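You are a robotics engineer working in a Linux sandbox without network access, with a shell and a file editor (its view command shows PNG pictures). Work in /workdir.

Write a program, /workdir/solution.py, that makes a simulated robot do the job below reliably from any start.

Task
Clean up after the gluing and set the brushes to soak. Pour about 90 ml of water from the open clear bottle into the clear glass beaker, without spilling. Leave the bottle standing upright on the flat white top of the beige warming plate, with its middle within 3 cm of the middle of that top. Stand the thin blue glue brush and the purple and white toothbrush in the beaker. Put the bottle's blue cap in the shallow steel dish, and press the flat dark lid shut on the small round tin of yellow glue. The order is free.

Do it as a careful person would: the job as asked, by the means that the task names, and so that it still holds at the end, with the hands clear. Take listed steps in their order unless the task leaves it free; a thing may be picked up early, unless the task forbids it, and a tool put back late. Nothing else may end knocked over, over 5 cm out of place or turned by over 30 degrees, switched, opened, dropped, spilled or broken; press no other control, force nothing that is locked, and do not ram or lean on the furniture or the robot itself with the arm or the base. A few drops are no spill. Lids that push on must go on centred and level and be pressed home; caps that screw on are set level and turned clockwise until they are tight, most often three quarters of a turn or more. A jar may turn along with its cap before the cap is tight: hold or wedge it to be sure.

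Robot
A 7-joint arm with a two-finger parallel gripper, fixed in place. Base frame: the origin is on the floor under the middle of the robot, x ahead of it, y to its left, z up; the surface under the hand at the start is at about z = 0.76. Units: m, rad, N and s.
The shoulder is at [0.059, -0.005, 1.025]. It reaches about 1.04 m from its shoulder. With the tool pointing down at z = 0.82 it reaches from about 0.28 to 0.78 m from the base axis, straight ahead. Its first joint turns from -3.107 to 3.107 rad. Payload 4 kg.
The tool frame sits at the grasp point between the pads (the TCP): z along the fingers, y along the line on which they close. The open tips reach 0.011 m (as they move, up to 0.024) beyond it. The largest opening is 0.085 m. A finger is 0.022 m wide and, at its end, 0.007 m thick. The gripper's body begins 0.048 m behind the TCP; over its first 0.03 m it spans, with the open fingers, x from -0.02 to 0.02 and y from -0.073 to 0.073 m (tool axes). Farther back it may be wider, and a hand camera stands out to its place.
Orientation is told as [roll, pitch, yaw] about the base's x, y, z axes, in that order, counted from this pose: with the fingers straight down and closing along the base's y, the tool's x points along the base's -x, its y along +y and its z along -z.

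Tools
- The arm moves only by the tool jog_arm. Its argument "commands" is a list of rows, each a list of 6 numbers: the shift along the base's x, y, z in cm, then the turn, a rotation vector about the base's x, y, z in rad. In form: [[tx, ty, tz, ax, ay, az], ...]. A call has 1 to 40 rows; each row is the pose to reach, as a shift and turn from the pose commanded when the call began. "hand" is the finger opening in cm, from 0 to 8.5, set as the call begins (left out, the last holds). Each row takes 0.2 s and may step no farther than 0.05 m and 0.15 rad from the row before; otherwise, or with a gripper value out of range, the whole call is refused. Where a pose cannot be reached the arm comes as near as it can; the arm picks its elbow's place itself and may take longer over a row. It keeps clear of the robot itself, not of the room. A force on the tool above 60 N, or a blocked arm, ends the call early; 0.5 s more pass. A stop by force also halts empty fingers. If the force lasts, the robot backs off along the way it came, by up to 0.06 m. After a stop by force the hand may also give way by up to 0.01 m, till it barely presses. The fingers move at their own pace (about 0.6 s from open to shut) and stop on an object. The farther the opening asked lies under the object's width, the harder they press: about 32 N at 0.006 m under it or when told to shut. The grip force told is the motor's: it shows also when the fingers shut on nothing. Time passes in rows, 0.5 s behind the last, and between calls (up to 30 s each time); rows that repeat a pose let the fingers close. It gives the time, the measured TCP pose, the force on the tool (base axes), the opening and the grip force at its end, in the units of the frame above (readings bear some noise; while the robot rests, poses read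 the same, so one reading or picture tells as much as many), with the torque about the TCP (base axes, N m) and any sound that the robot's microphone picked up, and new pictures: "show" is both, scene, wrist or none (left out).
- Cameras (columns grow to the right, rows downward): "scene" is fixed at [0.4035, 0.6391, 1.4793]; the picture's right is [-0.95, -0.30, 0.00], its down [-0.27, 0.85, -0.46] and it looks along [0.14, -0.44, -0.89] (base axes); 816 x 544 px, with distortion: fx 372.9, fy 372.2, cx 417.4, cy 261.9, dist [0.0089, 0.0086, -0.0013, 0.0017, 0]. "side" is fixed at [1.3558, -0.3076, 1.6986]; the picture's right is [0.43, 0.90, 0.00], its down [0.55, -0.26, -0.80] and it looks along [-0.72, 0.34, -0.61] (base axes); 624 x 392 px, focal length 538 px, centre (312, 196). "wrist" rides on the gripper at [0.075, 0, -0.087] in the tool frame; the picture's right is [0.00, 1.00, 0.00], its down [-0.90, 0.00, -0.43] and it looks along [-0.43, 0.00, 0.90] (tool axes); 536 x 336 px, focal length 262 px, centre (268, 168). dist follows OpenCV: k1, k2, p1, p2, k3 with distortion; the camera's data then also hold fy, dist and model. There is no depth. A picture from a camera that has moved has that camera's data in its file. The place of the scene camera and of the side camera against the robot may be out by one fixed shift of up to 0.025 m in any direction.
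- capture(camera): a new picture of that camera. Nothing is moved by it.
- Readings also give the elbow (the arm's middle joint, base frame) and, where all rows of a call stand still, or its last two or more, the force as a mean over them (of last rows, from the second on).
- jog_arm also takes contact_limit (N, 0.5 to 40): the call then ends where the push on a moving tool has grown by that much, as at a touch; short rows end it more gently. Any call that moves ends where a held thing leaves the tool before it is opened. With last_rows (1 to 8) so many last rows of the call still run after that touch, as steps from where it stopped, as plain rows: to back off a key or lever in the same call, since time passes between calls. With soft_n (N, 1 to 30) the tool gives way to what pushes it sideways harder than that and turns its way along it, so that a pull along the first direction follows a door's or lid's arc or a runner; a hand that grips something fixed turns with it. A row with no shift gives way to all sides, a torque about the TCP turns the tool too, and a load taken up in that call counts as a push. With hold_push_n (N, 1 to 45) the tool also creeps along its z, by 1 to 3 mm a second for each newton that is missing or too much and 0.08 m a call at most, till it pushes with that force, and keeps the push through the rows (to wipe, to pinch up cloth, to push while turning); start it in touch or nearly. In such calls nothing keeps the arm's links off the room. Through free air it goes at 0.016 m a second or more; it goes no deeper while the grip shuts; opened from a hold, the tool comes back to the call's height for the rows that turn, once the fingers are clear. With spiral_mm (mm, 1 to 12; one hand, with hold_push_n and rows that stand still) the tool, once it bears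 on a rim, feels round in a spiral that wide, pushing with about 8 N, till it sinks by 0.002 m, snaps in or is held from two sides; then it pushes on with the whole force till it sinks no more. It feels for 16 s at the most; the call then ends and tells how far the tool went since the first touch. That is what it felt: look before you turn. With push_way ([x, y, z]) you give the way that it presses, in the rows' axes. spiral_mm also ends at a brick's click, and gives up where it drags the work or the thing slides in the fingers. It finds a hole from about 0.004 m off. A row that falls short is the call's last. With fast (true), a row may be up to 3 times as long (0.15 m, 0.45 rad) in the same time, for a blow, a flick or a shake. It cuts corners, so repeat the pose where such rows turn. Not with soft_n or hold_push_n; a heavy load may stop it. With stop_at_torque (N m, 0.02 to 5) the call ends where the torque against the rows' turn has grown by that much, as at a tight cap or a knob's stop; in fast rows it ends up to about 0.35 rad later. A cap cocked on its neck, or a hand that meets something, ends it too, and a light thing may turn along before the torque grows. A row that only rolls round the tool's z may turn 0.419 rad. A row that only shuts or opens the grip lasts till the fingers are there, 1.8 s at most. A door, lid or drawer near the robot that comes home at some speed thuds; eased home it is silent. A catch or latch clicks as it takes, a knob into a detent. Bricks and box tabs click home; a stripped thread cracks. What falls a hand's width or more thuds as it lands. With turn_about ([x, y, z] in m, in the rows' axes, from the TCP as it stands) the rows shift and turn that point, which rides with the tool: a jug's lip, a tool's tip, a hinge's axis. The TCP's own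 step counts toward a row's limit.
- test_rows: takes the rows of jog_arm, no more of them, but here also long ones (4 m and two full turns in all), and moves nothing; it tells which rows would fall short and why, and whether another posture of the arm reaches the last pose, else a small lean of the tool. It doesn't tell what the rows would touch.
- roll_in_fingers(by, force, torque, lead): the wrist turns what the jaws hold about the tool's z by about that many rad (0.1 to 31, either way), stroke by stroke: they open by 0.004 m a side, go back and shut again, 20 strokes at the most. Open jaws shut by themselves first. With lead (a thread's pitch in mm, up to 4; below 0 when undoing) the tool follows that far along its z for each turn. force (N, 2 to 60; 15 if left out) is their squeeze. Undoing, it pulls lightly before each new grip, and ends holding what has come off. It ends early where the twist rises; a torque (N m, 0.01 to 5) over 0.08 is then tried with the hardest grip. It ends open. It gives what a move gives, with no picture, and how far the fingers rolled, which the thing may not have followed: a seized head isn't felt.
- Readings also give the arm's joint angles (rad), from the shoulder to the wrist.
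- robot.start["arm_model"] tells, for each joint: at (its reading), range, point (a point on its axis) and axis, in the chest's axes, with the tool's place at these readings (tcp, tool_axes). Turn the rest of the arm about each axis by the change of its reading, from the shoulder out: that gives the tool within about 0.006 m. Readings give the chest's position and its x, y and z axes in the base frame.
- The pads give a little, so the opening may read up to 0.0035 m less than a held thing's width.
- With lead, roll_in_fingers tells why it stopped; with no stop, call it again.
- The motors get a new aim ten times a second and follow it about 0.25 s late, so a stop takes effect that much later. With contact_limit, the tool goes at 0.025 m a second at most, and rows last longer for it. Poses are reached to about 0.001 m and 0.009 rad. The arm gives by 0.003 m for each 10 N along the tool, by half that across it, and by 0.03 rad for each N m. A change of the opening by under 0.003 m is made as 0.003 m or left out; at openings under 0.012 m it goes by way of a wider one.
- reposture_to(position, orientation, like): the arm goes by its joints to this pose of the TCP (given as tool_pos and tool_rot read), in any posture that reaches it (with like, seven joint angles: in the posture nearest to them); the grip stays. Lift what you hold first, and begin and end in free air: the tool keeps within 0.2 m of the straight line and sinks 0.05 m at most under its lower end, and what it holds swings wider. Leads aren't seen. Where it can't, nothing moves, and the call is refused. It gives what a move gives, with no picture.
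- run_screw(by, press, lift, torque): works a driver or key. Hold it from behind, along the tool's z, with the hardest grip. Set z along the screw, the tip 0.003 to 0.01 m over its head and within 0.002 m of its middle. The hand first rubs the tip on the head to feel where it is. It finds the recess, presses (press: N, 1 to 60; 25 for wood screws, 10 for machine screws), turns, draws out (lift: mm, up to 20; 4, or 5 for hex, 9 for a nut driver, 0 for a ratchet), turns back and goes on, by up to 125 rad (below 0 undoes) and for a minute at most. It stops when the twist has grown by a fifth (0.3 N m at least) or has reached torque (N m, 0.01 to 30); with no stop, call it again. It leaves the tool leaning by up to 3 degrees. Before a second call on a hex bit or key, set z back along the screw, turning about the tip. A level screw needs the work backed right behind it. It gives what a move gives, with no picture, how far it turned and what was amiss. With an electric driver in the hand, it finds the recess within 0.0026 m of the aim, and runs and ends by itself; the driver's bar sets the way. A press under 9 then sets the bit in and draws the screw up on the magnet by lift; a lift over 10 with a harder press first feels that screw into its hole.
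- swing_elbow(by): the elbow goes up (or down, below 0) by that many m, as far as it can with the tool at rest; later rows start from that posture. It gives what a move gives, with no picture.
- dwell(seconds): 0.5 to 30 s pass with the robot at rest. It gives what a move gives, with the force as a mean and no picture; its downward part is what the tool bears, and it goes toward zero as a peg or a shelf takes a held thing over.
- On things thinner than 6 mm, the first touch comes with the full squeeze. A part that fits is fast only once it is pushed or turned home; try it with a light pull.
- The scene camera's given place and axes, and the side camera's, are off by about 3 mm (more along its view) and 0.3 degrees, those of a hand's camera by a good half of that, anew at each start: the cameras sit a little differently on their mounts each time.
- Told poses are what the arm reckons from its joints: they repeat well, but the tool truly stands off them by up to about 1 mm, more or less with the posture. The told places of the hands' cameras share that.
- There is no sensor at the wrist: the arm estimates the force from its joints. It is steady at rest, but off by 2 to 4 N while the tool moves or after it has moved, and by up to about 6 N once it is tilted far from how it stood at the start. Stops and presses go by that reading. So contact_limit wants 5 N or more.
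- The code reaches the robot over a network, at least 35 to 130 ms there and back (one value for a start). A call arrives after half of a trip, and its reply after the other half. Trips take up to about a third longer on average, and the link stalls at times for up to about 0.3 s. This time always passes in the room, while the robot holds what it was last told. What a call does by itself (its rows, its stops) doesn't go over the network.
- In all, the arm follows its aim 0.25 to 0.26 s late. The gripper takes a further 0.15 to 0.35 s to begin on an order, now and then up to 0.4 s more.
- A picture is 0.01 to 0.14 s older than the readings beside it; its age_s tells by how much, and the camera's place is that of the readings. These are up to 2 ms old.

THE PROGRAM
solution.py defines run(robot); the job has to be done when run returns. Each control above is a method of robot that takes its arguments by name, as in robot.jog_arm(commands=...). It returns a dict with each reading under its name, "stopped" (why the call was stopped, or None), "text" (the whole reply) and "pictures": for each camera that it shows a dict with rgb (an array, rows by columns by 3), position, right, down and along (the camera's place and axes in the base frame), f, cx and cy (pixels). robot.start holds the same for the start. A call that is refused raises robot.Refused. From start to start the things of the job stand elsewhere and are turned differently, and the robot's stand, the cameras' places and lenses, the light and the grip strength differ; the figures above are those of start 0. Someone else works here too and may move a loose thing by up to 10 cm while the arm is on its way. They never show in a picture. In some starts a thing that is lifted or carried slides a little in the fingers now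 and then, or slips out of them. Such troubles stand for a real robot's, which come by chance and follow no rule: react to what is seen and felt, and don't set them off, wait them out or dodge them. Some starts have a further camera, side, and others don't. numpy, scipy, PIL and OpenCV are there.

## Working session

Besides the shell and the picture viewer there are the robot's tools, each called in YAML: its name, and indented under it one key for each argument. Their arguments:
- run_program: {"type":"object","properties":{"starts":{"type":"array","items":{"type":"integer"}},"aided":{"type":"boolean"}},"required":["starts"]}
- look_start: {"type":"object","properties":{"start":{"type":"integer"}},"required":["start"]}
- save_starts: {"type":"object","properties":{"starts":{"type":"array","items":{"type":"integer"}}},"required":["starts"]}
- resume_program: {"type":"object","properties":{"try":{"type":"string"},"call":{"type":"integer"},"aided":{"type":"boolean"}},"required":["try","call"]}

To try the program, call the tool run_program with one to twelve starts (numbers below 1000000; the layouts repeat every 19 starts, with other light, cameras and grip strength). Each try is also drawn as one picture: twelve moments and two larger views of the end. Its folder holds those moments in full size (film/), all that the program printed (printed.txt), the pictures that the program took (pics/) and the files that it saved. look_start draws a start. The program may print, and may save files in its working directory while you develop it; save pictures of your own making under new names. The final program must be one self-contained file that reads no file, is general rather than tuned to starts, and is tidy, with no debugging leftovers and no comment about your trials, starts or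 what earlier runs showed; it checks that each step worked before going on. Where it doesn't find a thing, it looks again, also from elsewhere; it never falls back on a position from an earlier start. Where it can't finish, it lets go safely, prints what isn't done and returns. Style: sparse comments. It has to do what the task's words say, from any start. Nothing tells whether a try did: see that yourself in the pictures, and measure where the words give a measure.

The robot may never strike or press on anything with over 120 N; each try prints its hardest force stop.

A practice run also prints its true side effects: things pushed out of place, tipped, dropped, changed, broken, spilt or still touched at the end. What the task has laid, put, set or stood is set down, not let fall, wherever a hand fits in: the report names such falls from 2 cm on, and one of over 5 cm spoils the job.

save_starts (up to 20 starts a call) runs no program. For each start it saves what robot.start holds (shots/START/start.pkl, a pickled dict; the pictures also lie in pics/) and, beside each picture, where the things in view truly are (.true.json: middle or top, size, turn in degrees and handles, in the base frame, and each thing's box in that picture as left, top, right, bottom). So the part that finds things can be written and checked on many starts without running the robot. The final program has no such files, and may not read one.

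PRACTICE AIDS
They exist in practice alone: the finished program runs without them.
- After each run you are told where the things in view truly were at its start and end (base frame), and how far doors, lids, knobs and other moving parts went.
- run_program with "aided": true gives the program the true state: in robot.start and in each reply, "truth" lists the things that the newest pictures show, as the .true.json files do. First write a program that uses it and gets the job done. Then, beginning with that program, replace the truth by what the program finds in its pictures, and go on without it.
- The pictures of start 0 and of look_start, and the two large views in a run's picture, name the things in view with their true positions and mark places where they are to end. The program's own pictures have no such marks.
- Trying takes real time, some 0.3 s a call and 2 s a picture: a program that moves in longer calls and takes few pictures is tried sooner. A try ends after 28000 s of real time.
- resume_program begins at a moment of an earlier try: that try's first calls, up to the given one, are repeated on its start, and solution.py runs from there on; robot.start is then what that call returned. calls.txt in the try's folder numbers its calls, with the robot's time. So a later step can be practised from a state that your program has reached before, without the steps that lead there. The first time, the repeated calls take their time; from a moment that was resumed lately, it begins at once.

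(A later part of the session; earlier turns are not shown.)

```bash
cd /workdir && cat src/a_head.py src/b_kin.py src/c_view.py
```

```text
"""Pour the rinse water, park the bottle, soak the brushes, put the cap away and shut the glue tin."""
import copy
from collections import namedtuple
from contextlib import suppress
from functools import partial

import cv2
import numpy as np
from scipy import ndimage, optimize, signal
from scipy.spatial.transform import Rotation

TABLE = 0.76
UP = np.array([0.0, 0.0, 1.0])
TOOL_DOWN = np.diag([-1.0, 1.0, -1.0])
POLE = np.array([-0.035, 0.158])
CAMERA_AT = np.array([0.075, 0.0, -0.087])
CAMERA_TILT = 0.4456
CAMERA_AXES = np.array([[0.0, 1.0, 0.0], [-0.9024, 0.0, -0.431], [-0.431, 0.0, 0.9024]])


class Failed(Exception):
    """A step did not work."""


class NoWay(Failed):
    """The arm can't get there without touching something."""


# ---------------------------------------------------------------- geometry

def turn(vector):
    vector = np.asarray(vector, float)
    return Rotation.from_rotvec(vector.reshape(-1, 3)).as_matrix().reshape(vector.shape[:-1] + (3, 3))


def turn_of(matrix):
    return Rotation.from_matrix(matrix.reshape(-1, 3, 3)).as_rotvec().reshape(matrix.shape[:-1])


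def about_z(angle):
    return turn(np.multiply.outer(angle, UP))


def about_y(angle):
    return turn(np.multiply.outer(angle, [0.0, 1.0, 0.0]))


def heading(angle):
    return np.stack([np.cos(angle), np.sin(angle), np.zeros_like(angle, float)], -1)


def bearing(vector):
    return np.arctan2(vector[..., 1], vector[..., 0])


def wrap(angle):
    return (angle + np.pi) % (2 * np.pi) - np.pi


def norm(vector):
    return np.linalg.norm(vector, axis=-1)


def unit(vector):
    return vector / np.maximum(norm(vector), 1e-12)[..., None]


def apply(matrix, vector):
    return (matrix @ np.asarray(vector, float)[..., None])[..., 0]


def flipped(matrix):
    return np.swapaxes(matrix, -1, -2)


def at_height(xy, height):
    return np.array([xy[0], xy[1], TABLE]) + np.multiply.outer(height, UP)


def hand_frame(head, lean):
    """Tool axes with the camera on the side of `head` and the fingers leaning that way."""
    return about_z(head) @ about_y(-np.asarray(lean, float)) @ np.diag([1.0, -1.0, -1.0])


def grid(*axes):
    return [a.ravel() for a in np.meshgrid(*axes, indexing="ij")]


def between(a, b, count):
    """Poses on the straight way from a to b, without a itself."""
    spin = turn_of(b[1] @ flipped(a[1]))
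    return [(a[0] + (b[0] - a[0]) * s, turn(spin * s) @ a[1]) for s in np.arange(1, count + 1) / count]


def line(a, b, step=0.04, angle=0.12):
    spin = norm(turn_of(b[1] @ flipped(a[1])))
    return between(a, b, max(1, int(np.ceil(max(np.max(norm(b[0] - a[0])) / step, np.max(spin) / angle)))))


def route(poses, step=0.04, angle=0.12):
    return [poses[0]] + [p for a, b in zip(poses, poses[1:]) for p in line(a, b, step, angle)]


def raised(pose, by):
    return pose[0] + np.multiply.outer(by, UP), pose[1]


def backed(pose, by):
    return pose[0] - by * pose[1][..., 2], pose[1]


def nodded(pose, by):
    """The hand leans less by that angle."""
    return pose[0], pose[1] @ about_y(-np.asarray(by))


def spun(pose, by):
    return pose[0], pose[1] @ about_z(by)


def compose(a, b):
    return a[0] + apply(a[1], b[0]), a[1] @ b[1]


def inverse(pose):
    return -apply(flipped(pose[1]), pose[0]), flipped(pose[1])


def take(pose, index):
    return pose[0][index] if pose[0].ndim > 1 else pose[0], pose[1][index] if pose[1].ndim > 2 else pose[1]


def sighting(frame, point, depth, right=0.0, up=0.0):
    """The tool pose from which the hand camera sees the point that far off its middle."""
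    ray = np.stack(np.broadcast_arrays(right, -up, 1.0), -1) @ CAMERA_AXES
    return point - apply(frame, CAMERA_AT + depth * ray), frame

# ---------------------------------------------------------------- arm model

class Kinematics:
    """Works on many postures at once."""

    def __init__(self, start):
        model, chest = start["arm_model"], np.array(start["chest position"])
        self.at, self.limits = np.array(model["at"]), np.array(model["range"])
        self.points, self.axes = np.array(model["point"]) + chest, unit(np.array(model["axis"], float))
        self.tcp, self.frame = np.array(model["tcp"]) + chest, np.array(model["tool_axes"]).T
        self.skew = np.array([np.cross(np.eye(3), a) for a in self.axes])
        self.shoulder = np.r_[self.points[0, :2], self.points[1, 2]]
        self.lengths = norm(np.diff([self.shoulder, self.points[3], self.points[5], self.tcp], axis=0))

    def forward(self, q):
        sine, versine = np.sin(q - self.at)[..., None, None], 1 - np.cos(q - self.at)[..., None, None]
        turns = np.eye(3) + sine * self.skew + versine * (self.skew @ self.skew)
        frame, shift = np.broadcast_to(np.eye(3), (len(q), 3, 3)), np.zeros((len(q), 3))
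        points, axes = np.empty((len(q), 7, 3)), np.empty((len(q), 7, 3))
        for j in range(7):
            points[:, j], axes[:, j] = frame @ self.points[j] + shift, frame @ self.axes[j]
            frame = frame @ turns[:, j]
            shift = points[:, j] - frame @ self.points[j]
        return frame @ self.tcp + shift, frame @ self.frame, points, axes

    def track(self, q, pose, rounds=3):
        """Least joint motion to the pose, as the arm's own controller makes it."""
        for n in range(rounds + 1):
            tcp, frame, points, axes = self.forward(q)
            spin = 0.5 * np.cross(flipped(frame), flipped(np.broadcast_to(pose[1], frame.shape))).sum(1)
            error = np.concatenate([pose[0] - tcp, 0.3 * spin], -1)
            if n == rounds:
                return q, norm(error), points
            jacobian = np.concatenate([np.cross(axes, tcp[:, None] - points), 0.3 * axes], -1)
            step = apply(jacobian, np.linalg.solve(flipped(jacobian) @ jacobian + 2e-5 * np.eye(6), error[..., None])[..., 0])
            q = q + step * np.minimum(1, 0.5 / np.maximum(np.abs(step).max(1), 1e-9))[:, None]

    def posture(self, pose, swivel):
        """Joint angles for the pose with the elbow swung out of the upright plane by `swivel`."""
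        upper, fore, hand = self.lengths
        reach = pose[0] - hand * pose[1][..., 2] - self.shoulder
        reach = np.broadcast_to(reach, (len(swivel), 3))
        way, length = unit(reach), np.clip(norm(reach), 0.15, upper + fore - 1e-3)
        along = (upper ** 2 - fore ** 2 + length ** 2) / (2 * length)
        out = apply(turn(way * swivel[:, None]), unit(UP - way * way[:, 2:]))
        elbow = way * along[:, None] + out * np.sqrt(upper ** 2 - along ** 2)[:, None]
        side = np.where(np.cos(bearing(elbow) - bearing(reach)) < 0, -1, 1)
        q1, q2 = bearing(elbow * side[:, None]), side * np.arccos(elbow[:, 2] / upper)
        frame = about_z(q1) @ about_y(q2)
        forearm = apply(flipped(frame), unit(reach - elbow))
        q3, q4 = -bearing(forearm), np.arccos(forearm[:, 2])
        rest = flipped(frame @ about_z(-q3) @ about_y(q4)) @ pose[1] @ about_z(np.pi)
        q5, q6 = -bearing(rest[..., 2]), np.arccos(np.clip(rest[:, 2, 2], -1, 1))
        q7 = -np.arctan2(rest[:, 2, 1], -rest[:, 2, 0])
        return self.track(np.stack([q1, q2, q3, q4, q5, q6, q7], -1), pose, 4)[0]

    def slack(self, q):
        return np.minimum(q - self.limits[:, 0], self.limits[:, 1] - q).min(-1)


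def tip_reach(gap):
    """How far the finger tips stand beyond the TCP."""
    return np.sqrt(0.057 ** 2 - (gap / 2 - 0.005) ** 2) - 0.0322


def hand_balls(gap):
    """Balls (x, y, z, radius in the tool frame) that cover the hand."""
    tip, half = tip_reach(gap), gap / 2
    balls = [(0, 0, z, 0.046) for z in (-0.115, -0.15, -0.19, -0.23, -0.27)]
    balls += [(0, 0, -0.075, 0.028), (0.055, 0, -0.11, 0.018), (0, 0, -0.31, 0.062)]
    for s in (-1, 1):
        balls += [(x, s * (half + 0.004), tip - z, 0.006) for x in (-0.006, 0.006) for z in (0.006, 0.016, 0.027)]
        balls += [(0, s * (half + 0.014), tip - 0.044, 0.018), (0, s * (half / 2 + 0.033), tip / 2 - 0.061, 0.021),
                  (0, s * (half / 4 + 0.043), -0.076, 0.022), (0, s * 0.028, -0.08, 0.028),
                  (0.079, s * 0.011, -0.091, 0.022), (-0.044, s * 0.011, -0.091, 0.023),
                  (0.06, s * 0.031, -0.14, 0.023), (0.06, s * 0.01, -0.14, 0.023)]
    return np.array(balls)


class Room:
    """What stands on the bench: fixtures as a field of distances, loose things as upright cylinders."""

    def __init__(self):
        self.cylinders, self.field, self.low, self.cell = {}, np.ones((2, 2, 2)), np.zeros(3), 0.005
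        self.leeway = 0.0

    def furnish(self, patch, heights):
        heights = ndimage.maximum_filter(heights, 2)[::2, ::2]
        self.low, self.cell = at_height(patch.low, 0.0), 2 * patch.cell
        if heights.any():
            empty = heights[..., None] <= np.arange(0, 0.4, self.cell)
            self.field = ndimage.distance_transform_edt(empty, sampling=self.cell).astype(np.float32)

    def clearance(self, centres, radii, skip=()):
        index = np.moveaxis((centres - self.low) / self.cell, -1, 0)
        gap = ndimage.map_coordinates(self.field, index, order=1, mode="nearest")
        for name, parts in self.cylinders.items():
            for xy, radius, top in parts if name not in skip else ():
                flat = np.hypot(centres[..., 0] - xy[0], centres[..., 1] - xy[1]) - radius
                high = centres[..., 2] - TABLE - top
                outside = np.hypot(np.maximum(flat, 0), np.maximum(high, 0))
                gap = np.minimum(gap, outside + np.minimum(np.maximum(flat, high), 0))
        return (gap - radii).min(-1)

    def hand_clearance(self, pose, balls, skip=()):
        centres = pose[0][..., None, :] + balls[:, :3] @ flipped(pose[1])
        big = balls[:, 3] > 0.015
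        floor = (centres[..., big, 2] - balls[big, 3]).min(-1) - TABLE + 0.01
        return np.minimum(self.clearance(centres, balls[:, 3], skip) + self.leeway, floor)

    def arm_clearance(self, points):
        s = np.linspace(0, 1, 6)[:, None]
        upper = points[:, 1, None] * (1 - s[2:]) + points[:, 3, None] * s[2:]
        fore = points[:, 3, None] * (1 - s[1:]) + points[:, 5, None] * s[1:]
        centres = np.concatenate([upper, fore], 1)
        pole = norm(centres[..., :2] - POLE).min(1) - 0.11
        return np.min([self.clearance(centres, 0.06, ["arm"]), centres[..., 2].min(1) - TABLE - 0.16, pole], 0)


# ---------------------------------------------------------------- pictures

class Patch:
    """A level grid over the bench; rows run along x, columns along y."""

    def __init__(self, low, high, cell):
        self.low, self.cell = np.array(low, float), cell
        self.shape = tuple(np.round((np.array(high) - self.low) / cell).astype(int) + 1)

    @classmethod
    def around(cls, xy, half, cell):
        return cls(np.array(xy[:2]) - half, np.array(xy[:2]) + half, cell)

    def place(self, index):
        return self.low + np.array(index, float) * self.cell

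    def places(self):
        return self.place(np.moveaxis(np.indices(self.shape), 0, -1))

    def peak(self, score):
        """Place and value of the highest score, between the cells."""
        index = np.array(np.unravel_index(np.argmax(score), score.shape))
        near = np.pad(score, 1, mode="edge")[index[0]:index[0] + 3, index[1]:index[1] + 3]
        shift = [0.5 * (a - c) / min(a - 2 * b + c, -1e-9) for a, b, c in (near[:, 1], near[1])]
        return self.place(index + np.clip(shift, -0.5, 0.5)), float(near[1, 1])


class View:
    """A picture of the hand camera, without the fingers."""

    def __init__(self, picture, pose, gap, mount=(0.0, 0.0, 0.0)):
        self.shot = picture, pose, gap
        self.rgb = np.ascontiguousarray(picture["rgb"]).astype(np.float32)
        self.position = picture["position"] + pose[1] @ mount
        axes = np.array([picture["right"], picture["down"], picture["along"]], float)
        self.focal = picture["f"]
        lens = np.array([[self.focal, 0, picture["cx"] - 0.5], [0, self.focal, picture["cy"] - 0.5], [0, 0, 1]])
        self.matrix = lens @ axes
        self.free = np.ones(self.rgb.shape[:2], np.float32)
        for outline in finger_outlines(gap):
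            self.hide(pose[0] + outline @ pose[1].T)

    def hide(self, points):
        cv2.fillConvexPoly(self.free, cv2.convexHull(np.round(self.pixels(points)).astype(np.int32)), 0)

    def without(self, points):
        other = copy.copy(self)
        other.free = self.free.copy()
        other.hide(points)
        return other

    def pixels(self, points):
        local = (points - self.position) @ self.matrix.T
        return local[..., :2] / np.maximum(local[..., 2:], 1e-3)

    def flat(self, image, patch, height):
        """The picture as it would lie on a level plane at that height."""
        origin = at_height(patch.low, height) - self.position
        warp = self.matrix @ np.array([[0, patch.cell, 0], [patch.cell, 0, 0], origin]).T
        return cv2.warpPerspective(image, warp, patch.shape[::-1], flags=cv2.INTER_LINEAR | cv2.WARP_INVERSE_MAP)

    def seen(self, patch, height):
        return (self.flat(self.free, patch, height) > 0.99).astype(np.float32)

    @staticmethod
    def sample(image, pixels):
        rows = pixels.astype(np.float32).reshape(len(pixels) if pixels.ndim > 2 else 1, -1, 2)
        values = cv2.remap(image, rows[..., 0], rows[..., 1], cv2.INTER_LINEAR)
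        return values.reshape(pixels.shape[:-1] + image.shape[2:])

    def at(self, image, points):
        return self.sample(image, self.pixels(points))


def finger_outlines(gap):
    tip, half = tip_reach(gap), gap / 2
    parts = [(0.013, half - 0.002, half + 0.01, tip - 0.04, tip + 0.002),
             (0.015, half - 0.002, half + 0.03, tip - 0.052, tip - 0.036),
             (0.021, half * 0.8, half + 0.04, -0.065, tip - 0.053), (0.02, 0, 0.06, -0.08, -0.06)]
    return [np.stack(grid([-x, x], [s * a, s * b], [c, d]), -1) for x, a, b, c, d in parts for s in (-1, 1)]


def edge_field(image, floor):
    """Twice the direction of the edge at each cell, as a vector that is long where the edge is clear."""
    dx, dy = (cv2.Scharr(image, -1, a, 1 - a, scale=1 / 32) for a in (0, 1))
    xx, yy, xy = (cv2.GaussianBlur((a * b).mean(-1), (0, 0), 0.8) for a, b in ((dx, dx), (dy, dy), (dx, dy)))
    return (xx - yy) / (xx + yy + floor ** 2), 2 * xy / (xx + yy + floor ** 2)


def ring_kernel(radius, cell, width=0.7):
    size = int(radius / cell) + 3
    x, y = np.mgrid[-size:size + 1, -size:size + 1]
    weight = np.exp(-0.5 * ((np.hypot(x, y) - radius / cell) / width) ** 2)
    return (weight / weight.sum()).astype(np.float32), 2 * np.arctan2(y, x).astype(np.float32)


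def spread(image, kernel):
    return cv2.filter2D(image, -1, kernel, borderType=cv2.BORDER_CONSTANT)


def ring_votes(views, patch, radius, height, floor=2.0):
    """Sum over the views of how well a level ring about each cell lies on edges, and the number of those views."""
    weight, angle = ring_kernel(radius, patch.cell)
    total, count = np.zeros(patch.shape, np.float32), np.zeros(patch.shape, np.float32)
    for view in views:
        seen = cv2.erode(view.seen(patch, height), np.ones((5, 5)))
        if not seen.any():
            continue
        box = ndimage.find_objects(seen.astype(int))[0]
        cosine, sine = edge_field(view.flat(view.rgb, patch, height)[box], floor)
        seen = seen[box]
        total[box] += spread(cosine * seen, weight * np.cos(angle)) + spread(sine * seen, weight * np.sin(angle))
        count[box] += spread(seen, weight)
    return total, count
```

```bash
cd /workdir && cat src/d_find.py
```

```text
# ---------------------------------------------------------------- finding things

def ramp(value, low, high):
    return np.clip((value - low) / (high - low), 0, 1)


def blue(r, g, b):
    return ramp((b - g) / (b + 30), 0.08, 0.24) * ramp(g - r, -5, 5)


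def purple(r, g, b):
    return ramp((np.minimum(r, b) - g) / (b + 30), 0.05, 0.18) * ramp(b - r, -10, 10)


def yellow(r, g, b):
    return ramp((g - b) / (g + 30), 0.12, 0.26)


def dull(r, g, b):
    return ramp((np.maximum(r, b) - np.minimum(r, b)) / (g + 30), 0.26, 0.16) * ramp(g, 200, 140)


def beige(r, g, b):
    return ramp((g - b) / (g + 30), 0.02, 0.06) * ramp(np.abs(r - g) / (g + 30), 0.12, 0.07) * ramp(g, 70, 110)


def white(r, g, b):
    return ramp(np.abs(r - b) / (g + 30), 0.16, 0.1) * ramp(g, 90, 130) * (1 - beige(r, g, b))


Round = namedtuple("Round", "radius height rings colour least")
Stick = namedtuple("Stick", "length handle width colour")

# Rings are (radius, height, weight). Lengths of a stick count from the end of its handle.
ROUND = {
    "pot": Round(0.041, 0.098, [(0.0395, 0.095, 0.6), (0.0405, 0.005, 0.4)], None, 0.42),
    "dispenser": Round(0.03, 0.093, [(0.0235, 0.089, 1.0)], None, 0.5),
    "cap": Round(0.0235, 0.026, [(0.0235, 0.026, 1.0)], blue, 0.35),
    "tin": Round(0.03, 0.02, [(0.028, 0.018, 1.0)], yellow, 0.35),
    "lid": Round(0.0315, 0.008, [(0.0318, 0.0065, 1.0)], dull, 0.4),
    "dish": Round(0.051, 0.028, [(0.0505, 0.026, 0.5), (0.042, 0.008, 0.5)], None, 0.35),
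    "bottle": Round(0.035, 0.136, [(0.0155, 0.136, 0.3), (0.0184, 0.136, 0.3), (0.034, 0.088, 0.25), (0.0175, 0.112, 0.15)],
                    None, 0.3),
    "beaker": Round(0.037, 0.095, [(0.0335, 0.094, 0.75), (0.033, 0.001, 0.25)], None, 0.22),
}
STICK = {"glue brush": Stick(0.138, 0.1, 0.011, blue), "toothbrush": Stick(0.181, 0.104, 0.013, purple)}
MOUTH = (0.0155, 0.0184)
PLATE_HALF, PLATE_HEIGHT = (0.1, 0.055), 0.074


def colour_map(views, patch, colour, height):
    """How much of the colour the views agree on at each cell of a level plane."""
    total, count = np.zeros(patch.shape, np.float32), np.zeros(patch.shape, np.float32)
    for view in views:
        total += view.flat(colour(*np.moveaxis(view.rgb, -1, 0)) * view.free, patch, height)
        count += view.flat(view.free, patch, height)
    return total / np.maximum(count, 0.5)


def round_score(views, patch, kind, lift=0.0, coloured=True):
    score = 0
    for radius, height, weight in kind.rings:
        total, count = ring_votes(views, patch, radius, height + lift)
        score = score + weight * total / np.maximum(count + min(0.15 * (len(views) - 1), 0.7), 0.75)
    if kind.colour and coloured:
        disc = np.ones((int(1.2 * kind.radius / patch.cell),) * 2, np.float32)
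        score = score * ramp(spread(colour_map(views, patch, kind.colour, kind.height + lift), disc / disc.size), -0.1, 0.5)
    return score


def bar_kernel(cell, angle, inner, outer):
    """Mean over a turned rectangle, and over the frame between it and a larger one."""
    size = int(np.hypot(*outer) / cell) + 2
    x, y = np.mgrid[-size:size + 1, -size:size + 1] * cell
    u, v = np.abs(x * np.cos(angle) + y * np.sin(angle)), np.abs(y * np.cos(angle) - x * np.sin(angle))
    core, whole = (ramp(a - u, -cell / 2, cell / 2) * ramp(b - v, -cell / 2, cell / 2) for a, b in (inner, outer))
    return (core / core.sum()).astype(np.float32), ((whole - core) / (whole - core).sum()).astype(np.float32)


def best_bar(patch, inside, around, inner, outer, angles):
    found = []
    for angle in angles:
        core, frame = bar_kernel(patch.cell, angle, inner, outer)
        xy, score = patch.peak(spread(inside, core) + spread(around, frame))
        found.append((score, angle, xy))
    return max(found, key=lambda f: f[0])


def find_bar(views, patch, maps, inner, outer):
    """Score, angle and middle of a rectangle: first roughly, then on a finer grid."""
    _, angle, xy = best_bar(patch, *maps(patch), inner, outer, np.arange(0, np.pi, 0.09))
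    near = Patch.around(xy, outer[0] + 0.02, patch.cell / 2)
    return best_bar(near, *maps(near), inner, outer, angle + np.arange(-0.07, 0.071, 0.01))


def find_stick(views, patch, kind, before=0.0):
    """Score, end of the handle and the bearing from there to the bristles (as `before` if the ends aren't in view)."""
    def maps(where):
        share = colour_map(views, where, kind.colour, 0.008)
        bridge = cv2.getStructuringElement(cv2.MORPH_ELLIPSE, (int(0.005 / where.cell) * 2 + 1,) * 2)
        return cv2.morphologyEx(share, cv2.MORPH_CLOSE, bridge), -share

    inner = np.array([kind.handle, kind.width]) / 2
    score, angle, xy = find_bar(views, patch, maps, inner, inner + [0.01, 0.006])

    def neck_contrast(way):
        along, across = np.meshgrid(inner[0] + np.arange(0.004, 0.036, 0.002), [0, -0.012, 0.012])
        points = at_height(xy, 0.008) + along[..., None] * heading(way) + across[..., None] * heading(way + np.pi / 2)
        colours = [v.at(v.rgb, points) for v in views if v.at(v.free, points).min() > 0.5]
        return np.median([np.minimum(norm(c[0] - c[1]), norm(c[0] - c[2])).mean() for c in colours]) if colours else np.nan

    ends = np.array([neck_contrast(angle), neck_contrast(angle + np.pi)])
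    angle += np.pi * (np.cos(angle - before) < 0 if np.isnan(ends).any() else np.argmax(ends))
    return score, xy - inner[0] * heading(angle)[:2], angle


def find_standing(views, xy, kind):
    """Score and points along a stick that stands in the beaker at `xy` and leans on its rim."""
    way, aside, back = grid(np.arange(72) * np.pi / 36, np.linspace(-0.024, 0.024, 7), [-0.01, 0.0, 0.01, 0.02, 0.028])
    inside = np.hypot(aside, back) < 0.03
    tip = (at_height(xy, 0.005) + aside[:, None] * heading(way + np.pi / 2) - back[:, None] * heading(way))[inside]
    axis = unit(at_height(xy, 0.097) + 0.029 * heading(way[inside]) - tip)
    points = tip[:, None] + np.linspace(0, kind.length, 24)[:, None] * axis[:, None]
    handle = points[:, int(24 * (1 - kind.handle / kind.length)) + 1:]
    total = 0
    for view in views:
        share = cv2.morphologyEx(kind.colour(*np.moveaxis(view.rgb, -1, 0)), cv2.MORPH_CLOSE, np.ones((7, 7)))
        total = total + view.at(cv2.GaussianBlur(share, (0, 0), 2.0), handle).mean(1)
    return total.max() / len(views), points[np.argmax(total)]


def find_plate(views, patch):
    def maps(where):
        return [0.5 * colour_map(views, where, colour, PLATE_HEIGHT) for colour in (white, beige)]

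    return find_bar(views, patch, maps, np.array(PLATE_HALF), np.array(PLATE_HALF) + 0.01)


def height_map(views, patch, tallest=0.2):
    """Height at which the views agree on the texture of each cell, unless its rays are better explained elsewhere."""
    textures = []
    for view in views:
        grey = np.log(view.rgb.mean(-1) + 20)
        detail = cv2.GaussianBlur(grey, (0, 0), 1.0) - cv2.GaussianBlur(grey, (0, 0), 3.0)
        free = cv2.erode(view.free, np.ones((7, 7)))
        detail = detail / np.sqrt(cv2.GaussianBlur(detail ** 2, (0, 0), 3.0) + 0.035 ** 2) * free
        textures.append(np.dstack([detail, detail ** 2, free]))
    best, heights = np.zeros(patch.shape, np.float32), np.zeros(patch.shape, np.float32)
    for height in np.arange(0, tallest, 0.004):
        total, power, count = cv2.split(sum(v.flat(t, patch, height) for v, t in zip(views, textures)))
        pairs, square = (cv2.GaussianBlur(a, (0, 0), 2.0) for a in (total ** 2 - power, count * (count - 1)))
        agreement = pairs / (square + 5)
        heights[agreement > best] = height
        best = np.maximum(best, agreement)
    sure = best > 0.2
    points, score, votes = np.c_[patch.places()[sure], TABLE + heights[sure]], best[sure], np.zeros(sure.sum())
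    for view in views:
        column, row = np.round(view.pixels(points)).astype(int).T
        inside = (column >= 0) & (column < view.free.shape[1]) & (row >= 0) & (row < view.free.shape[0])
        pixel, strongest = (row[inside], column[inside]), np.zeros_like(view.free)
        np.maximum.at(strongest, pixel, score[inside])
        first = score[inside] > 0.7 * cv2.dilate(strongest, np.ones((5, 5)))[pixel]
        votes[inside] += view.free[pixel] * (first - 0.5)
    sure[sure] = votes > 0
    return heights * sure


def find_wall(views, patch, heights):
    """Middle, facing, half length and top of the tall straight board, followed along its top for as long as its colour lasts."""
    points, tops = patch.places()[heights > 0.14], heights[heights > 0.14]
    if len(points) < 60:
        return None
    trials = [(a, np.histogram(points @ heading(a)[:2], np.arange(-1.5, 1.5, 0.004))) for a in np.arange(-1.57, 1.57, 0.02)]
    angle, (counts, edges) = max(trials, key=lambda t: ndimage.uniform_filter1d(t[1][0] * 1.0, 3).max())
    across, along = heading(angle)[:2], heading(angle + np.pi / 2)[:2]
    offset = edges[np.argmax(ndimage.uniform_filter1d(counts * 1.0, 3))] + 0.002
    own = np.abs(points @ across - offset) < 0.012
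    offset -= np.sign(offset) * 0.006
    top, sure = np.median(tops[own]), points[own] @ along
    steps = np.arange(-1.0, 1.0, 0.005)
    line_points = np.c_[offset * across + steps[:, None] * along, np.full(len(steps), TABLE + top - 0.008)]
    colours = np.array([v.at(v.rgb, line_points) for v in views]) + 10
    seen = np.array([v.at(v.free, line_points) > 0.99 for v in views])
    hues = colours / colours.sum(-1, keepdims=True)
    known = np.abs(steps[:, None] - sure).min(1) < 0.005
    alike = (norm(hues - np.median(hues[seen & known], 0)) < 0.05) & seen
    goes_on = ndimage.uniform_filter1d((alike.sum(0) + 0.1) / (seen.sum(0) + 0.1), 7) > 0.5
    parts, _ = ndimage.label(goes_on | known)
    span = steps[np.isin(parts, parts[np.searchsorted(steps, np.percentile(sure, [10, 30, 50, 70, 90]))]) & (parts > 0)]
    return offset * across + (span.min() + span.max()) / 2 * along, angle, np.ptp(span) / 2, top


def filled(heights, cell, bridge):
    """Closes the outlines in a height map to solid shapes and drops specks."""
    solid, link = np.zeros_like(heights), np.ones((int(bridge / cell),) * 2)
    for level in np.arange(0.014, heights.max(), 0.008):
        tall = heights > level
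        parts, _ = ndimage.label(cv2.dilate(tall.astype(np.uint8), link))
        for n, box in enumerate(ndimage.find_objects(parts), 1):
            cells = np.argwhere(tall[box] & (parts[box] == n)) + [box[0].start, box[1].start]
            if len(cells) * cell ** 2 > 6e-5:
                cv2.fillConvexPoly(solid, cv2.convexHull(cells[:, ::-1].astype(np.int32)), float(level) + 0.006)
    return solid


def fixtures(views, patch, movable, near):
    """Heights of all that stands about, but for the `movable` circles. The board is sought at x under `near`."""
    heights, places = height_map(views, patch), patch.places()
    apart = np.min([norm(places - xy) - radius for xy, radius in movable], 0)
    heights[apart < 0.012] = 0
    wall = find_wall(views, patch, heights * (places[..., 0] < near))
    if wall is None:
        return filled(heights, patch.cell, 0.02)
    middle, angle, half, top = wall
    ahead, aside = (places - middle) @ heading(angle)[:2], np.abs((places - middle) @ heading(angle + np.pi / 2)[:2])
    board = (ahead < 0.006) & (ahead > -0.03) & (aside < half + 0.015)
    sockets = (ahead > 0) & (ahead < 0.042) & (aside < half - 0.015)
    plugs = filled(np.minimum(heights, top) * sockets * (ahead > 0.012), patch.cell, 0.005)
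    return np.max([filled(heights * (ahead > 0.045), patch.cell, 0.02), board * (top + 0.028), plugs,
                   sockets * (apart > 0.04) * (top - 0.02)], 0)


# ---------------------------------------------------------------- close measuring

def circle(radius, height, count=48):
    return radius * heading(np.arange(count) * 2 * np.pi / count) + height * UP


def placed(pose, points):
    return pose[0] + points @ pose[1].T


def silhouette(view, pose, radius, height):
    """Outline of a low cylinder: its foot where the wall faces the camera, else its top."""
    foot = placed(pose, circle(radius, 0.0, 72))
    facing = ((foot - pose[0]) * (view.position - foot)).sum(-1) > 0
    return foot + np.where(facing, 0.0, height)[:, None] * pose[1][:, 2]


def normals(curve):
    return unit(np.gradient(curve, axis=-2))[..., ::-1] * [1, -1]


def trace(view, outline, spreads, reaches):
    """Offsets, each about within its spread, that lay curves on edges; and the share of the curves that do."""
    offsets, share = np.zeros(len(spreads)), 0.0
    for reach in reaches:
        pixels = view.pixels(outline(offsets))
        normal = normals(pixels)
        steps = np.arange(-reach, reach + 0.01, 0.2)
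        samples = pixels[..., None, :] + steps[:, None] * normal[..., None, :]
        step = 0.8 * normal[..., None, :]
        edge = norm(view.sample(view.rgb, samples + step) - view.sample(view.rgb, samples - step))
        edge = ndimage.gaussian_filter1d(ndimage.uniform_filter1d(edge, 3, -2), 3.0, -1)
        goal = (pixels * normal).sum(-1) + steps[edge.argmax(-1)]
        seen = view.sample(view.free, samples).min(-1) > 0.99
        weight = seen * ramp(edge.max(-1) - edge.min(-1), 2, 14)

        def misses(trial):
            return (view.pixels(outline(trial)) * normal).sum(-1) - goal

        offsets = optimize.least_squares(lambda t: np.r_[(weight * misses(t)).ravel(), 0.5 * t / spreads], offsets,
                                         x_scale=spreads, loss="cauchy", f_scale=0.12 * reach + 0.2).x
        share = ((weight > 0.2) & (np.abs(misses(offsets)) < 0.8)).sum() / max(seen.sum(), 20)
    return offsets, share


def lock_on(view, outline, trials):
    """The trial whose outline lies best on edges."""
    pixels = view.pixels(np.array([outline(trial) for trial in trials]))
    step, soft = 3 * normals(pixels), cv2.GaussianBlur(view.rgb, (0, 0), 1.5)
    edge = ramp(norm(view.sample(soft, pixels + step) - view.sample(soft, pixels - step)), 3, 25)
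    return trials[np.argmax((edge * view.sample(view.free, pixels)).reshape(len(trials), -1).sum(1))]


def mount_error(views):
    """How far the camera sits off its told place, in the tool's axes, by the edges of the pads in the mean of the views."""
    picture, pose, gap = views[0].shot
    mean = View(dict(picture, rgb=np.mean([view.rgb for view in views], 0)), pose, gap)
    mean.free[:] = 1
    ends = np.array([[(7, 0.1, 0), (-7, 0.1, 0)], [(-11, 0.1, -5), (-11, 0.1, -34)], [(10.9, 1.55, -4), (10.9, 1.55, -34)],
                     [(10.9, 6.75, -12), (10.9, 6.75, -34)], [(10.9, 2.5, -37.4), (10.9, 5.8, -37.4)]]) / 1000
    edges = np.linspace(ends[:, 0], ends[:, 1], 16, axis=1) + [0, gap / 2, tip_reach(gap)]

    def outline(offsets):
        return placed(pose, np.r_[edges, edges * [1, -1, 1]] - offsets @ CAMERA_AXES)

    aside = np.linspace(-0.005, 0.005, 11)
    rough = lock_on(mean, outline, np.stack(grid(aside, aside, np.linspace(-0.012, 0.012, 13)), -1))
    more, share = trace(mean, lambda o: outline(rough + o), np.array([0.003, 0.003, 0.006]), (3, 2, 1.6))
    return (rough + more) @ CAMERA_AXES * (share > 0.6)


def fit_lid(view, tool, held):
    """How the lid truly sits in the fingers; None if it isn't seen."""
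    def outline(offsets):
        return silhouette(view, compose(tool, (held[0] + offsets, held[1])), *ROUND["lid"][:2])

    shifts = np.stack(grid(np.linspace(-0.02, 0.02, 21), [0.0], np.linspace(-0.014, 0.014, 15)), -1)
    fits = []
    for rough in np.zeros(3), lock_on(view, outline, shifts):
        more, share = trace(view, lambda o: outline(rough + o), np.array([0.003, 0.001, 0.002]), (6, 4, 2, 1.6))
        fits.append((share - 5 * norm(rough + more), rough + more))
    merit, offsets = max(fits, key=lambda f: f[0])
    return (held[0] + offsets, held[1]) if merit > 0.4 else None


def fit_bottle(view, tool, held):
    """How the bottle sits in the fingers after a slide, by the dark ring of its mouth; None if no slide is seen."""
    mouth = placed(held, ROUND["bottle"].height * UP)
    grey = np.log(cv2.GaussianBlur(view.rgb.mean(-1), (0, 0), 1.0) + 10)

    def rings(offsets, radii):
        points = np.concatenate([circle(radius, 0.0) for radius in radii]) @ flipped(about_y(offsets[..., 3]) @ held[1])
        points = placed(tool, points + (mouth + offsets[..., :3] @ CAMERA_AXES)[..., None, :])
        return points.reshape(offsets.shape[:-1] + (len(radii), -1, 3))

    def darkness(trials, margin):
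        levels = view.at(grey, rings(trials, np.add.outer(MOUTH, [-margin, margin]).ravel()))
        return np.tanh((levels[:, [0, 3]] - levels[:, [1, 2]]) / 0.15).mean((1, 2))

    cell = np.array([0.001, 0.001, 0.003, 0.1])
    trials = cell * np.stack(grid(*[np.arange(-n, n + 1) for n in (1, 16, 6, 3)]), -1)
    trials = trials[np.argsort(-darkness(trials, 0.0008))[:8]]
    for scale, margin in (0.4, 0.0005), (0.15, 0.0003):
        trials = (trials[:, None] + scale * cell * np.stack(grid(*[np.arange(-2, 3)] * 4), -1)).reshape(-1, 4)
        trials = trials[np.argsort(-darkness(trials, margin))[:3]]
    more, _ = trace(view, lambda o: rings(trials[0] + o, MOUTH), np.array([0.001, 0.001, 0.002, 0.05]), (2.4, 1.6))
    offsets, spin = trials[0] + more, about_y(trials[0, 3] + more[3])
    shift = offsets[:3] @ CAMERA_AXES
    if darkness(offsets[None], 0.0005)[0] < 0.45 or norm(np.cross(shift, unit(mouth - CAMERA_AT))) < 0.002:
        return None
    return mouth + shift + spin @ (held[0] - mouth), spin @ held[1]


def fit_ring(view, xy, radius, height):
    """Middle of a level ring, more exactly."""
    offsets, share = trace(view, lambda o: at_height(xy + o[:2], 0.0) + circle(radius + o[2], height, 72),
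                           np.full(3, 0.002), (2.4, 1.6, 1.6))
    return xy + offsets[:2] if share > 0.4 else xy


# ---------------------------------------------------------------- water

BORE, BEAKER_FLOOR = 0.0326, 0.002
LIP = np.array([0.018, 0.0, 0.136])
TILTS = np.arange(0.7, 1.91, 0.01)


def volume_left(tilt):
    """The ml that the bottle keeps at this tilt."""
    x, z = grid(np.arange(-0.03275, 0.033, 0.0005), np.arange(0.00325, 0.136, 0.0005))
    width = 2 * np.sqrt(np.maximum(np.interp(z, [0.088, 0.112], [0.033, 0.0155]) ** 2 - x ** 2, 0))
    weir = max(h * np.cos(tilt) - 0.0155 * np.sin(tilt) for h in (0.112, 0.136)) + 0.001
    return 0.25 * (width * ramp(weir - z * np.cos(tilt) + x * np.sin(tilt), -0.0005, 0.0005)).sum()


VOLUMES = np.array([volume_left(tilt) for tilt in TILTS])


def tilt_for(left):
    return float(np.interp(-left, -VOLUMES, TILTS))


def bottle_over(xy, head, tilt):
    """Pose of the bottle with its lip over the middle of the beaker and its wall clear of the rim."""
    down = np.linspace(0, LIP[2], 273)
    out = np.interp(down, [0.024, 0.048], [0.002, 0.017])
    over = down * np.sin(tilt) - out * np.cos(tilt) < 0.044
    drop = max((down * np.cos(tilt) + out * np.sin(tilt))[over].max(), 0.007)
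    frame = about_z(head) @ about_y(tilt)
    return at_height(xy, ROUND["beaker"].height + drop + 0.008) - apply(frame, LIP), frame


def stirring(first, second, lip):
    """How far the change between two views below the lip stands out from their noise."""
    change = norm(cv2.GaussianBlur(second.rgb - first.rgb, (0, 0), 1.5))
    aside = unit(np.cross(lip - first.position, UP))
    across, down = np.meshgrid(np.linspace(-0.008, 0.008, 41), np.linspace(-0.001, 0.03, 61))
    near = first.at(change, lip + across[..., None] * aside - down[..., None] * UP)
    return np.percentile(near, 97) / (np.median(change) + 0.5)


def rim_seen(view, xy):
    """True if the beaker's rim, or the part of it that is in view, lies there."""
    patch = Patch.around(xy, 0.042, 0.001)
    total, count = ring_votes([view], patch, *ROUND["beaker"].rings[0][:2])
    return (total / np.maximum(count, 0.25))[norm(patch.places() - xy) < 0.007].max() > 0.35


def gauge(before, after, xy, least):
    """The ml in the beaker, by how far up its far wall the picture has changed since it held `least`."""
    amounts = np.arange(least, 180.0, 0.5)
    angles = bearing(at_height(xy, 0.0) - after.position) + np.linspace(-0.9, 0.9, 61)
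    points = at_height(xy, BEAKER_FLOOR + amounts * 1e-6 / (np.pi * BORE ** 2))[:, None] + (BORE + 0.0007) * heading(angles)
    old = before.rgb * np.median((after.rgb + 5) / (before.rgb + 5), (0, 1))
    change = norm(ndimage.gaussian_filter(after.at(after.rgb, points) - before.at(old, points), (1, 1.5, 0), mode="nearest"))
    texture = before.at(cv2.GaussianBlur(norm(cv2.morphologyEx(old, cv2.MORPH_GRADIENT, np.ones((3, 3)))), (0, 0), 1.0), points)
    trust = 1 / (1 + (texture / 40) ** 2)
    wet = (trust * (ramp(change - 0.15 * texture, 4, 14) - 0.5)).sum(1) / (trust.sum(1) + 3)
    return float(amounts[np.argmax(np.cumsum(wet))])
```

```bash
cd /workdir && cat src/e_arm.py src/f_bench.py
```

```text
# ---------------------------------------------------------------- moving

Leg = namedtuple("Leg", "pose balls skip", defaults=[()])
TRAVEL_HEIGHT = 0.31
IMPOSSIBLE = -9.0


class Arm:
    def __init__(self, robot):
        self.robot, self.last = robot, robot.start
        self.kin, self.room = Kinematics(robot.start), Room()
        self.room.cylinders["arm"] = [(self.kin.shoulder[:2], 0.06, self.kin.shoulder[2] - TABLE + 0.06)]
        self.pose, self.heard = self.measured(), ""

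    def measured(self):
        frame = Rotation.from_euler("xyz", self.last["tool_rot"]).as_matrix() @ TOOL_DOWN
        return np.array(self.last["tool_pos"], float), frame

    @property
    def joints(self):
        return np.array(self.last["joint angles"], float)

    @property
    def gap(self):
        return self.last["finger_gap"]

    def follow(self, poses, **options):
        """Returns False if the arm stopped or fell short."""
        for i in range(0, len(poses), 40):
            part = poses[i:i + 40]
            rows = [np.r_[100 * (p - self.pose[0]), turn_of(r @ self.pose[1].T)].tolist() for p, r in part]
            self.last = self.robot.jog_arm(commands=rows, **options)
            self.heard += self.last["text"].partition("heard:")[2].partition("\n")[0]
            if self.last["stopped"] or "out of reach" in self.last["text"]:
                self.pose = self.measured()
                return False
            self.pose = part[-1]
        return True

    def attempt(self, *poses, step=0.035, angle=0.1, **options):
        path = route([self.pose, *poses], step, angle)[1:]
        return self.follow(path + path[-1:], **options)

    def go(self, *poses, **options):
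        if not self.attempt(*poses, **options):
            raise Failed("the arm was stopped on its way")
        real = self.measured()
        if norm(real[0] - self.pose[0]) > 0.0018 or norm(turn_of(real[1] @ self.pose[1].T)) > 0.015:
            self.pose = real

    def grip(self, gap):
        self.follow([self.pose] * 6, hand=100 * float(np.clip(gap, 0, 0.085)))

    def reposture(self, pose, q):
        rot = Rotation.from_matrix(pose[1] @ TOOL_DOWN).as_euler("xyz")
        try:
            self.last = self.robot.reposture_to(position=pose[0].tolist(), orientation=rot.tolist(), like=q.tolist())
        except self.robot.Refused:
            return False
        self.pose = self.measured()
        if self.last["stopped"]:
            raise Failed("the arm was stopped on its way")
        arrived = norm(self.pose[0] - pose[0]) < 0.004
        if arrived:
            self.pose = pose
        return arrived

    def overhead(self, pose):
        """A pose high above this one, drawn in as far as the arm's reach needs."""
        place = pose[0] + np.maximum(TABLE + TRAVEL_HEIGHT - pose[0][..., 2:], 0) * UP
        wrist = place - self.kin.lengths[2] * pose[1][..., 2] - self.kin.shoulder
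        most = np.sqrt(np.maximum((self.kin.lengths[:2].sum() - 0.04) ** 2 - wrist[..., 2] ** 2, 0))
        return place - np.maximum(norm(wrist[..., :2]) - most, 0)[..., None] * heading(bearing(wrist)), pose[1]

    def rehearse(self, q, path):
        """Follows the path in thought. Returns the least room left to the joints' limits and to the arm's links."""
        slack, clear = np.full(len(q), 1.0), np.full(len(q), 1.0)
        for pose in path:
            before = q
            q, error, points = self.kin.track(q, pose, 2)
            lost = (error > 0.002) | (np.abs(q - before).max(1) > 0.5)
            slack = np.minimum(slack, np.where(lost, -1, self.kin.slack(q)))
            clear = np.minimum(clear, self.room.arm_clearance(points))
        return slack, clear

    def ways(self, legs, cost, from_here=False):
        """Candidates for which all legs can be moved, best first, each as (index, poses, first posture, score)."""
        if from_here:
            legs = [legs[0]._replace(pose=self.pose)] + legs
        clear = np.full(len(cost), 1.0)
        for before, leg in zip(legs, legs[1:]):
            alive = np.flatnonzero(clear > 0)
            for pose in line(take(before.pose, alive), take(leg.pose, alive), 0.02, 0.15) if len(alive) else ():
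                clear[alive] = np.minimum(clear[alive], self.room.hand_clearance(pose, leg.balls, leg.skip))
        merit = np.interp(clear, [0.0, 0.007, 0.025], [0.0, 0.45, 0.75]) - cost
        free = np.array([i for i in np.argsort(-merit) if clear[i] > 0], int)
        for part in np.split(free, np.arange(300, len(free), 300)) if len(free) else ():
            index, swivel = grid(part, [0.0] if from_here else [0.0, -0.35, 0.35, -0.7, 0.7])
            poses = [take(leg.pose, index) for leg in legs]
            q = np.tile(self.joints, (len(index), 1)) if from_here else self.kin.posture(poses[0], swivel)
            slack, links = self.rehearse(q, route(poses))
            score = merit[index] + np.minimum(slack, 0.4) + 6 * np.minimum(links, 0.04) - 0.08 * np.abs(swivel)
            good = np.array([i for i in np.argsort(-score) if slack[i] > 0.08 and links[i] > 0], int)
            for i in good[np.sort(np.unique(index[good], return_index=True)[1])][:30]:
                yield index[i], [take(pose, i) for pose in poses[from_here:]], q[i], score[i]

    def ease(self, legs, cost, leads_on=lambda index: True):
        return next((score for index, _, _, score in self.ways(legs, cost) if leads_on(index)), IMPOSSIBLE)

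    def possible(self, *plan):
        return self.ease(*plan) > IMPOSSIBLE

    def set_out(self, legs, cost, leads_on=lambda index: True, steady=False):
        """Goes to the first leg of the best candidate, in a straight line if `steady`. Returns its index and its poses."""
        for index, poses, q, _ in self.ways(legs, cost, steady):
            if not leads_on(index):
                continue
            if steady:
                self.go(poses[0], step=0.025)
                return index, poses
            if self.reposture(poses[0], q):
                slack, links = self.rehearse(self.joints[None], route(poses))
                if slack[0] > 0.04 and links[0] > -0.005:
                    return index, poses
        raise NoWay("the arm finds no free way")


# ---------------------------------------------------------------- knowing the bench

Spot = namedtuple("Spot", "xy angle lift", defaults=[0.0, 0.0])
BENCH = (0.12, -0.75), (1.02, 0.8)
HEADS = np.arange(24) * np.pi / 12
OPEN = 0.085


def body_balls(name):
    """Balls that cover a thing, in its own frame."""
    if name in STICK:
        return np.array([(x, 0, 0, 0.007) for x in np.arange(0.005, STICK[name].length, 0.012)])
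    radius, height = ROUND[name][:2]
    if name != "bottle":
        return np.c_[circle(radius - height / 2, height / 2, 10), np.full(10, height / 2)]
    walls = np.concatenate([circle(radius - 0.012, h, 8) for h in (0.012, 0.045, 0.08)])
    return np.r_[np.c_[walls, np.full(24, 0.012)], [[0, 0, 0.12, 0.02]]]


def with_load(balls, name, held):
    body = body_balls(name)
    return np.r_[balls, np.c_[placed(held, body[:, :3]), body[:, 3]]]


def place_at(name, spot):
    return at_height(spot.xy, spot.lift + (0.006 if name in STICK else 0.0)), about_z(spot.angle)


class Bench(Arm):
    """Keeps track of where the things are."""

    def __init__(self, robot):
        super().__init__(robot)
        self.spots, self.stale, self.trail, self.ground = {}, set(), [], []
        self.load = self.held = self.plate = self.view = None
        self.mount = np.zeros(3)

    def look(self):
        return View(self.robot.capture(camera="wrist")["pictures"]["wrist"], self.measured(), self.gap, self.mount)

    def look_past_load(self):
        self.view = self.look()
        return self.view.without(placed(self.pose, self.load_corners())) if self.load else self.view

    def load_corners(self):
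        balls = with_load(np.zeros((0, 4)), self.load, self.held)
        return (balls[:, None, :3] + 1.1 * balls[:, None, 3:] * np.r_[np.eye(3), -np.eye(3)]).reshape(-1, 3)

    def place_of(self, name):
        return place_at(name, self.spots[name])

    def note(self, name, spot):
        self.spots[name] = spot
        self.stale.discard(name)
        if name in STICK:
            steps = np.linspace(0.005, STICK[name].length - 0.005, 14)
            parts = [(spot.xy + s * heading(spot.angle)[:2], 0.008, 0.016) for s in steps]
        elif name == "bottle":
            parts = [(spot.xy, 0.036, 0.1), (spot.xy, 0.021, 0.137)]
        elif name == "dispenser":
            corners = spot.xy + 0.028 * heading(spot.angle + np.arange(1, 8, 2) * np.pi / 4)[:, :2]
            parts = [(spot.xy, 0.03, 0.076), (spot.xy, 0.025, 0.093)] + [(xy, 0.011, 0.076) for xy in corners]
        else:
            parts = [(spot.xy, *ROUND[name][:2])]
        self.room.cylinders[name] = [(xy, radius, top + spot.lift) for xy, radius, top in parts]
        if name != "bottle":
            self.ground += [xy + circle(radius, 0.0, 8)[:, :2] for xy, radius, _ in parts]

    def lying(self, name):
        """True if the thing is known to be on the bench itself."""
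        return name in self.spots and name not in self.stale and not self.spots[name].lift

    def best_round(self, name, views, patch, lift):
        """Place and score of a round thing, away from the others and rather where it was before."""
        kind, places = ROUND[name], patch.places()
        others = [other for other in ROUND if other not in (name, self.load) and self.lying(other) and not lift]
        score = plain = round_score(views, patch, kind, lift)
        if others and len(views) < 3:
            for other in others:
                radius, height = ROUND[other][:2]
                outline = placed(self.place_of(other), np.r_[circle(radius, 0.0), circle(radius, height)])
                views = [view.without(outline) for view in views]
            score = round_score(views, patch, kind, lift)
        for other in others:
            score = score * (norm(places - self.spots[other].xy) > ROUND[other].radius + 0.6 * kind.radius)
        near = patch.peak(plain * (norm(places - self.spots[name].xy) < 0.012)) if name in self.spots else (None, -1)
        return near if near[1] > 0.65 * score.max() else patch.peak(score)

    def detect(self, name, views, patch, margin=0.0, lift=0.0):
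        """Notes the thing if the views show it in the patch."""
        if name in STICK:
            score, xy, angle = find_stick(views, patch, STICK[name], self.spots.get(name, Spot(None)).angle)
            least = 0.28
        else:
            (xy, score), angle, least = self.best_round(name, views, patch, lift), 0.0, ROUND[name].least
        if score > least + margin:
            self.note(name, Spot(xy, angle, lift))
        else:
            self.stale.add(name)
        return score > least + margin

    def confirm(self, name):
        """Takes one look at the place where the thing should be, and around it."""
        xy, angle, lift = self.spots[name]
        views = [self.look_past_load()]
        if name in STICK:
            return self.detect(name, views, Patch.around(xy + STICK[name].handle / 2 * heading(angle)[:2], 0.17, 0.002), 0.05)
        return self.detect(name, views, Patch.around(xy, ROUND[name].radius + 0.13, 0.001), 0.05, lift)

    def scan_poses(self, turned=0.0):
        arcs = [(0.41, 0.15, np.linspace(1.27, -1.13, 7)), (0.53, CAMERA_TILT, np.linspace(-0.87, 1.5, 8)),
                (0.7, CAMERA_TILT, np.linspace(0.8, -0.5, 5))]
        for distance, lean, heads in arcs:
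            for head in heads + turned:
                frame = hand_frame(head, lean)
                yield at_height(self.kin.shoulder, 0.43) + distance * heading(head) - frame @ CAMERA_AT, frame

    def scan(self, poses):
        if self.load == "bottle":
            raise Failed("the bottle has to be set down for a look round")
        views = []
        for pose in poses:
            if self.reposture(pose, self.kin.posture(pose, np.zeros(1))[0]):
                views.append(self.look_past_load())
        if not views:
            raise Failed("the arm can't get a view of the bench")
        return views

    def survey(self):
        views, names = [], [*ROUND, *STICK]
        for turned in (0.0, 0.17):
            views += self.scan(self.scan_poses(turned))
            self.mount = mount_error(views)
            views = [View(*view.shot, self.mount) for view in views]
            for name in names:
                if name not in self.spots:
                    self.detect(name, views, Patch(*BENCH, 0.003 if name in STICK else 0.0015))
            score, angle, xy = find_plate(views, Patch(*BENCH, 0.003))
            self.plate = xy if score > 0.5 else None
            if self.plate is not None and set(names) <= {"pot", "dispenser", *self.spots}:
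                break
        if "dispenser" in self.spots:
            self.note("dispenser", self.spots["dispenser"]._replace(angle=angle))
        loose = [part[:2] for parts in self.room.cylinders.values() for part in parts]
        patch = Patch(*BENCH, 0.0025)
        self.room.furnish(patch, fixtures(views, patch, loose, xy[0] - 0.15))

    def search(self, name):
        """Looks for a thing that isn't where it was: near by first, then all over the bench."""
        cell = 0.003 if name in STICK else 0.0015
        if name in self.spots:
            xy = self.spots[name].xy
            poses = list(self.scan_poses())
            nearest = sorted(np.argsort([norm(p[:2] - xy) for p, _ in poses])[:6])
            if self.detect(name, self.scan([poses[i] for i in nearest]), Patch.around(xy, 0.27, cell)):
                return
        if not self.detect(name, self.scan(self.scan_poses(0.08)), Patch(*BENCH, cell)):
            raise Failed(f"the {name} is nowhere to be seen")

    def need(self, *names):
        for name in names:
            if name not in self.spots or name in self.stale:
                self.search(name)

    def inspect(self, point):
        """Two views from above, a little to either side."""
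        head, lean = grid(HEADS, [0.15, 0.3, CAMERA_TILT, 0.6])
        poses = [self.overhead(sighting(hand_frame(head, lean), point, 0.32, side, 0.15)) for side in (-0.2, 0.2)]
        away = norm(poses[0][0] + apply(poses[0][1], CAMERA_AT) - point - 0.3 * UP)
        cost = 2 * away + 0.05 * np.abs(wrap(head - bearing(point)))
        _, (_, second) = self.set_out([Leg(pose, hand_balls(OPEN)) for pose in poses], cost)
        views = [self.look()]
        self.go(second)
        return views + [self.look()]

    def revisit(self, name, height):
        """Two views of a vessel, wherever it stands by now."""
        for _ in range(3):
            self.need(name)
            xy = self.spots[name].xy
            views = self.inspect(at_height(xy, height))
            if not self.detect(name, views, Patch.around(xy, 0.07, 0.0015)) or norm(self.spots[name].xy - xy) > 0.012:
                self.search(name)
            if norm(self.spots[name].xy - xy) < 0.012:
                return views
        raise Failed(f"the {name} doesn't stay where it was seen")

    def step_to(self, *poses, **options):
        self.trail += [self.pose, *poses[:-1]]
        self.go(*poses, **options)

    def retreat(self):
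        while self.trail:
            self.go(self.trail[-1], step=0.025 if self.load == "bottle" else 0.035)
            self.trail.pop()

    def approach(self, name, plan, looks=1):
        """Moves the first legs of a plan, with a look at the thing after each. Returns the choice and the other legs."""
        blind = []
        for _ in range(4):
            self.need(name)
            planned, shift = self.place_of(name), (np.zeros(3), np.eye(3))
            legs, cost, *leads_on = plan()
            cost = cost + sum(norm(turn_of(legs[1].pose[1] @ frame.T)) < 0.4 for frame in blind)
            index, poses = self.set_out(legs, cost, *leads_on, steady=self.load == "bottle")
            for pose in poses[1:looks + 1]:
                self.step_to(compose(shift, pose))
                if not self.confirm(name):
                    blind.append(pose[1])
                    break
                seen = self.place_of(name)
                shift = compose(seen, inverse(planned))
                clear = min(self.room.hand_clearance(compose(shift, p), *leg[1:]) for p, leg in zip(poses[1:], legs[1:]))
                if norm(seen[0] - planned[0]) > 0.012 or norm(turn_of(shift[1])) > 0.12 or clear < -0.002:
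                    break
            else:
                return index, [compose(shift, pose) for pose in poses[looks + 1:]]
            self.retreat()
        self.stale.add(name)
        raise Failed(f"the {name} doesn't stay where it was seen")
```

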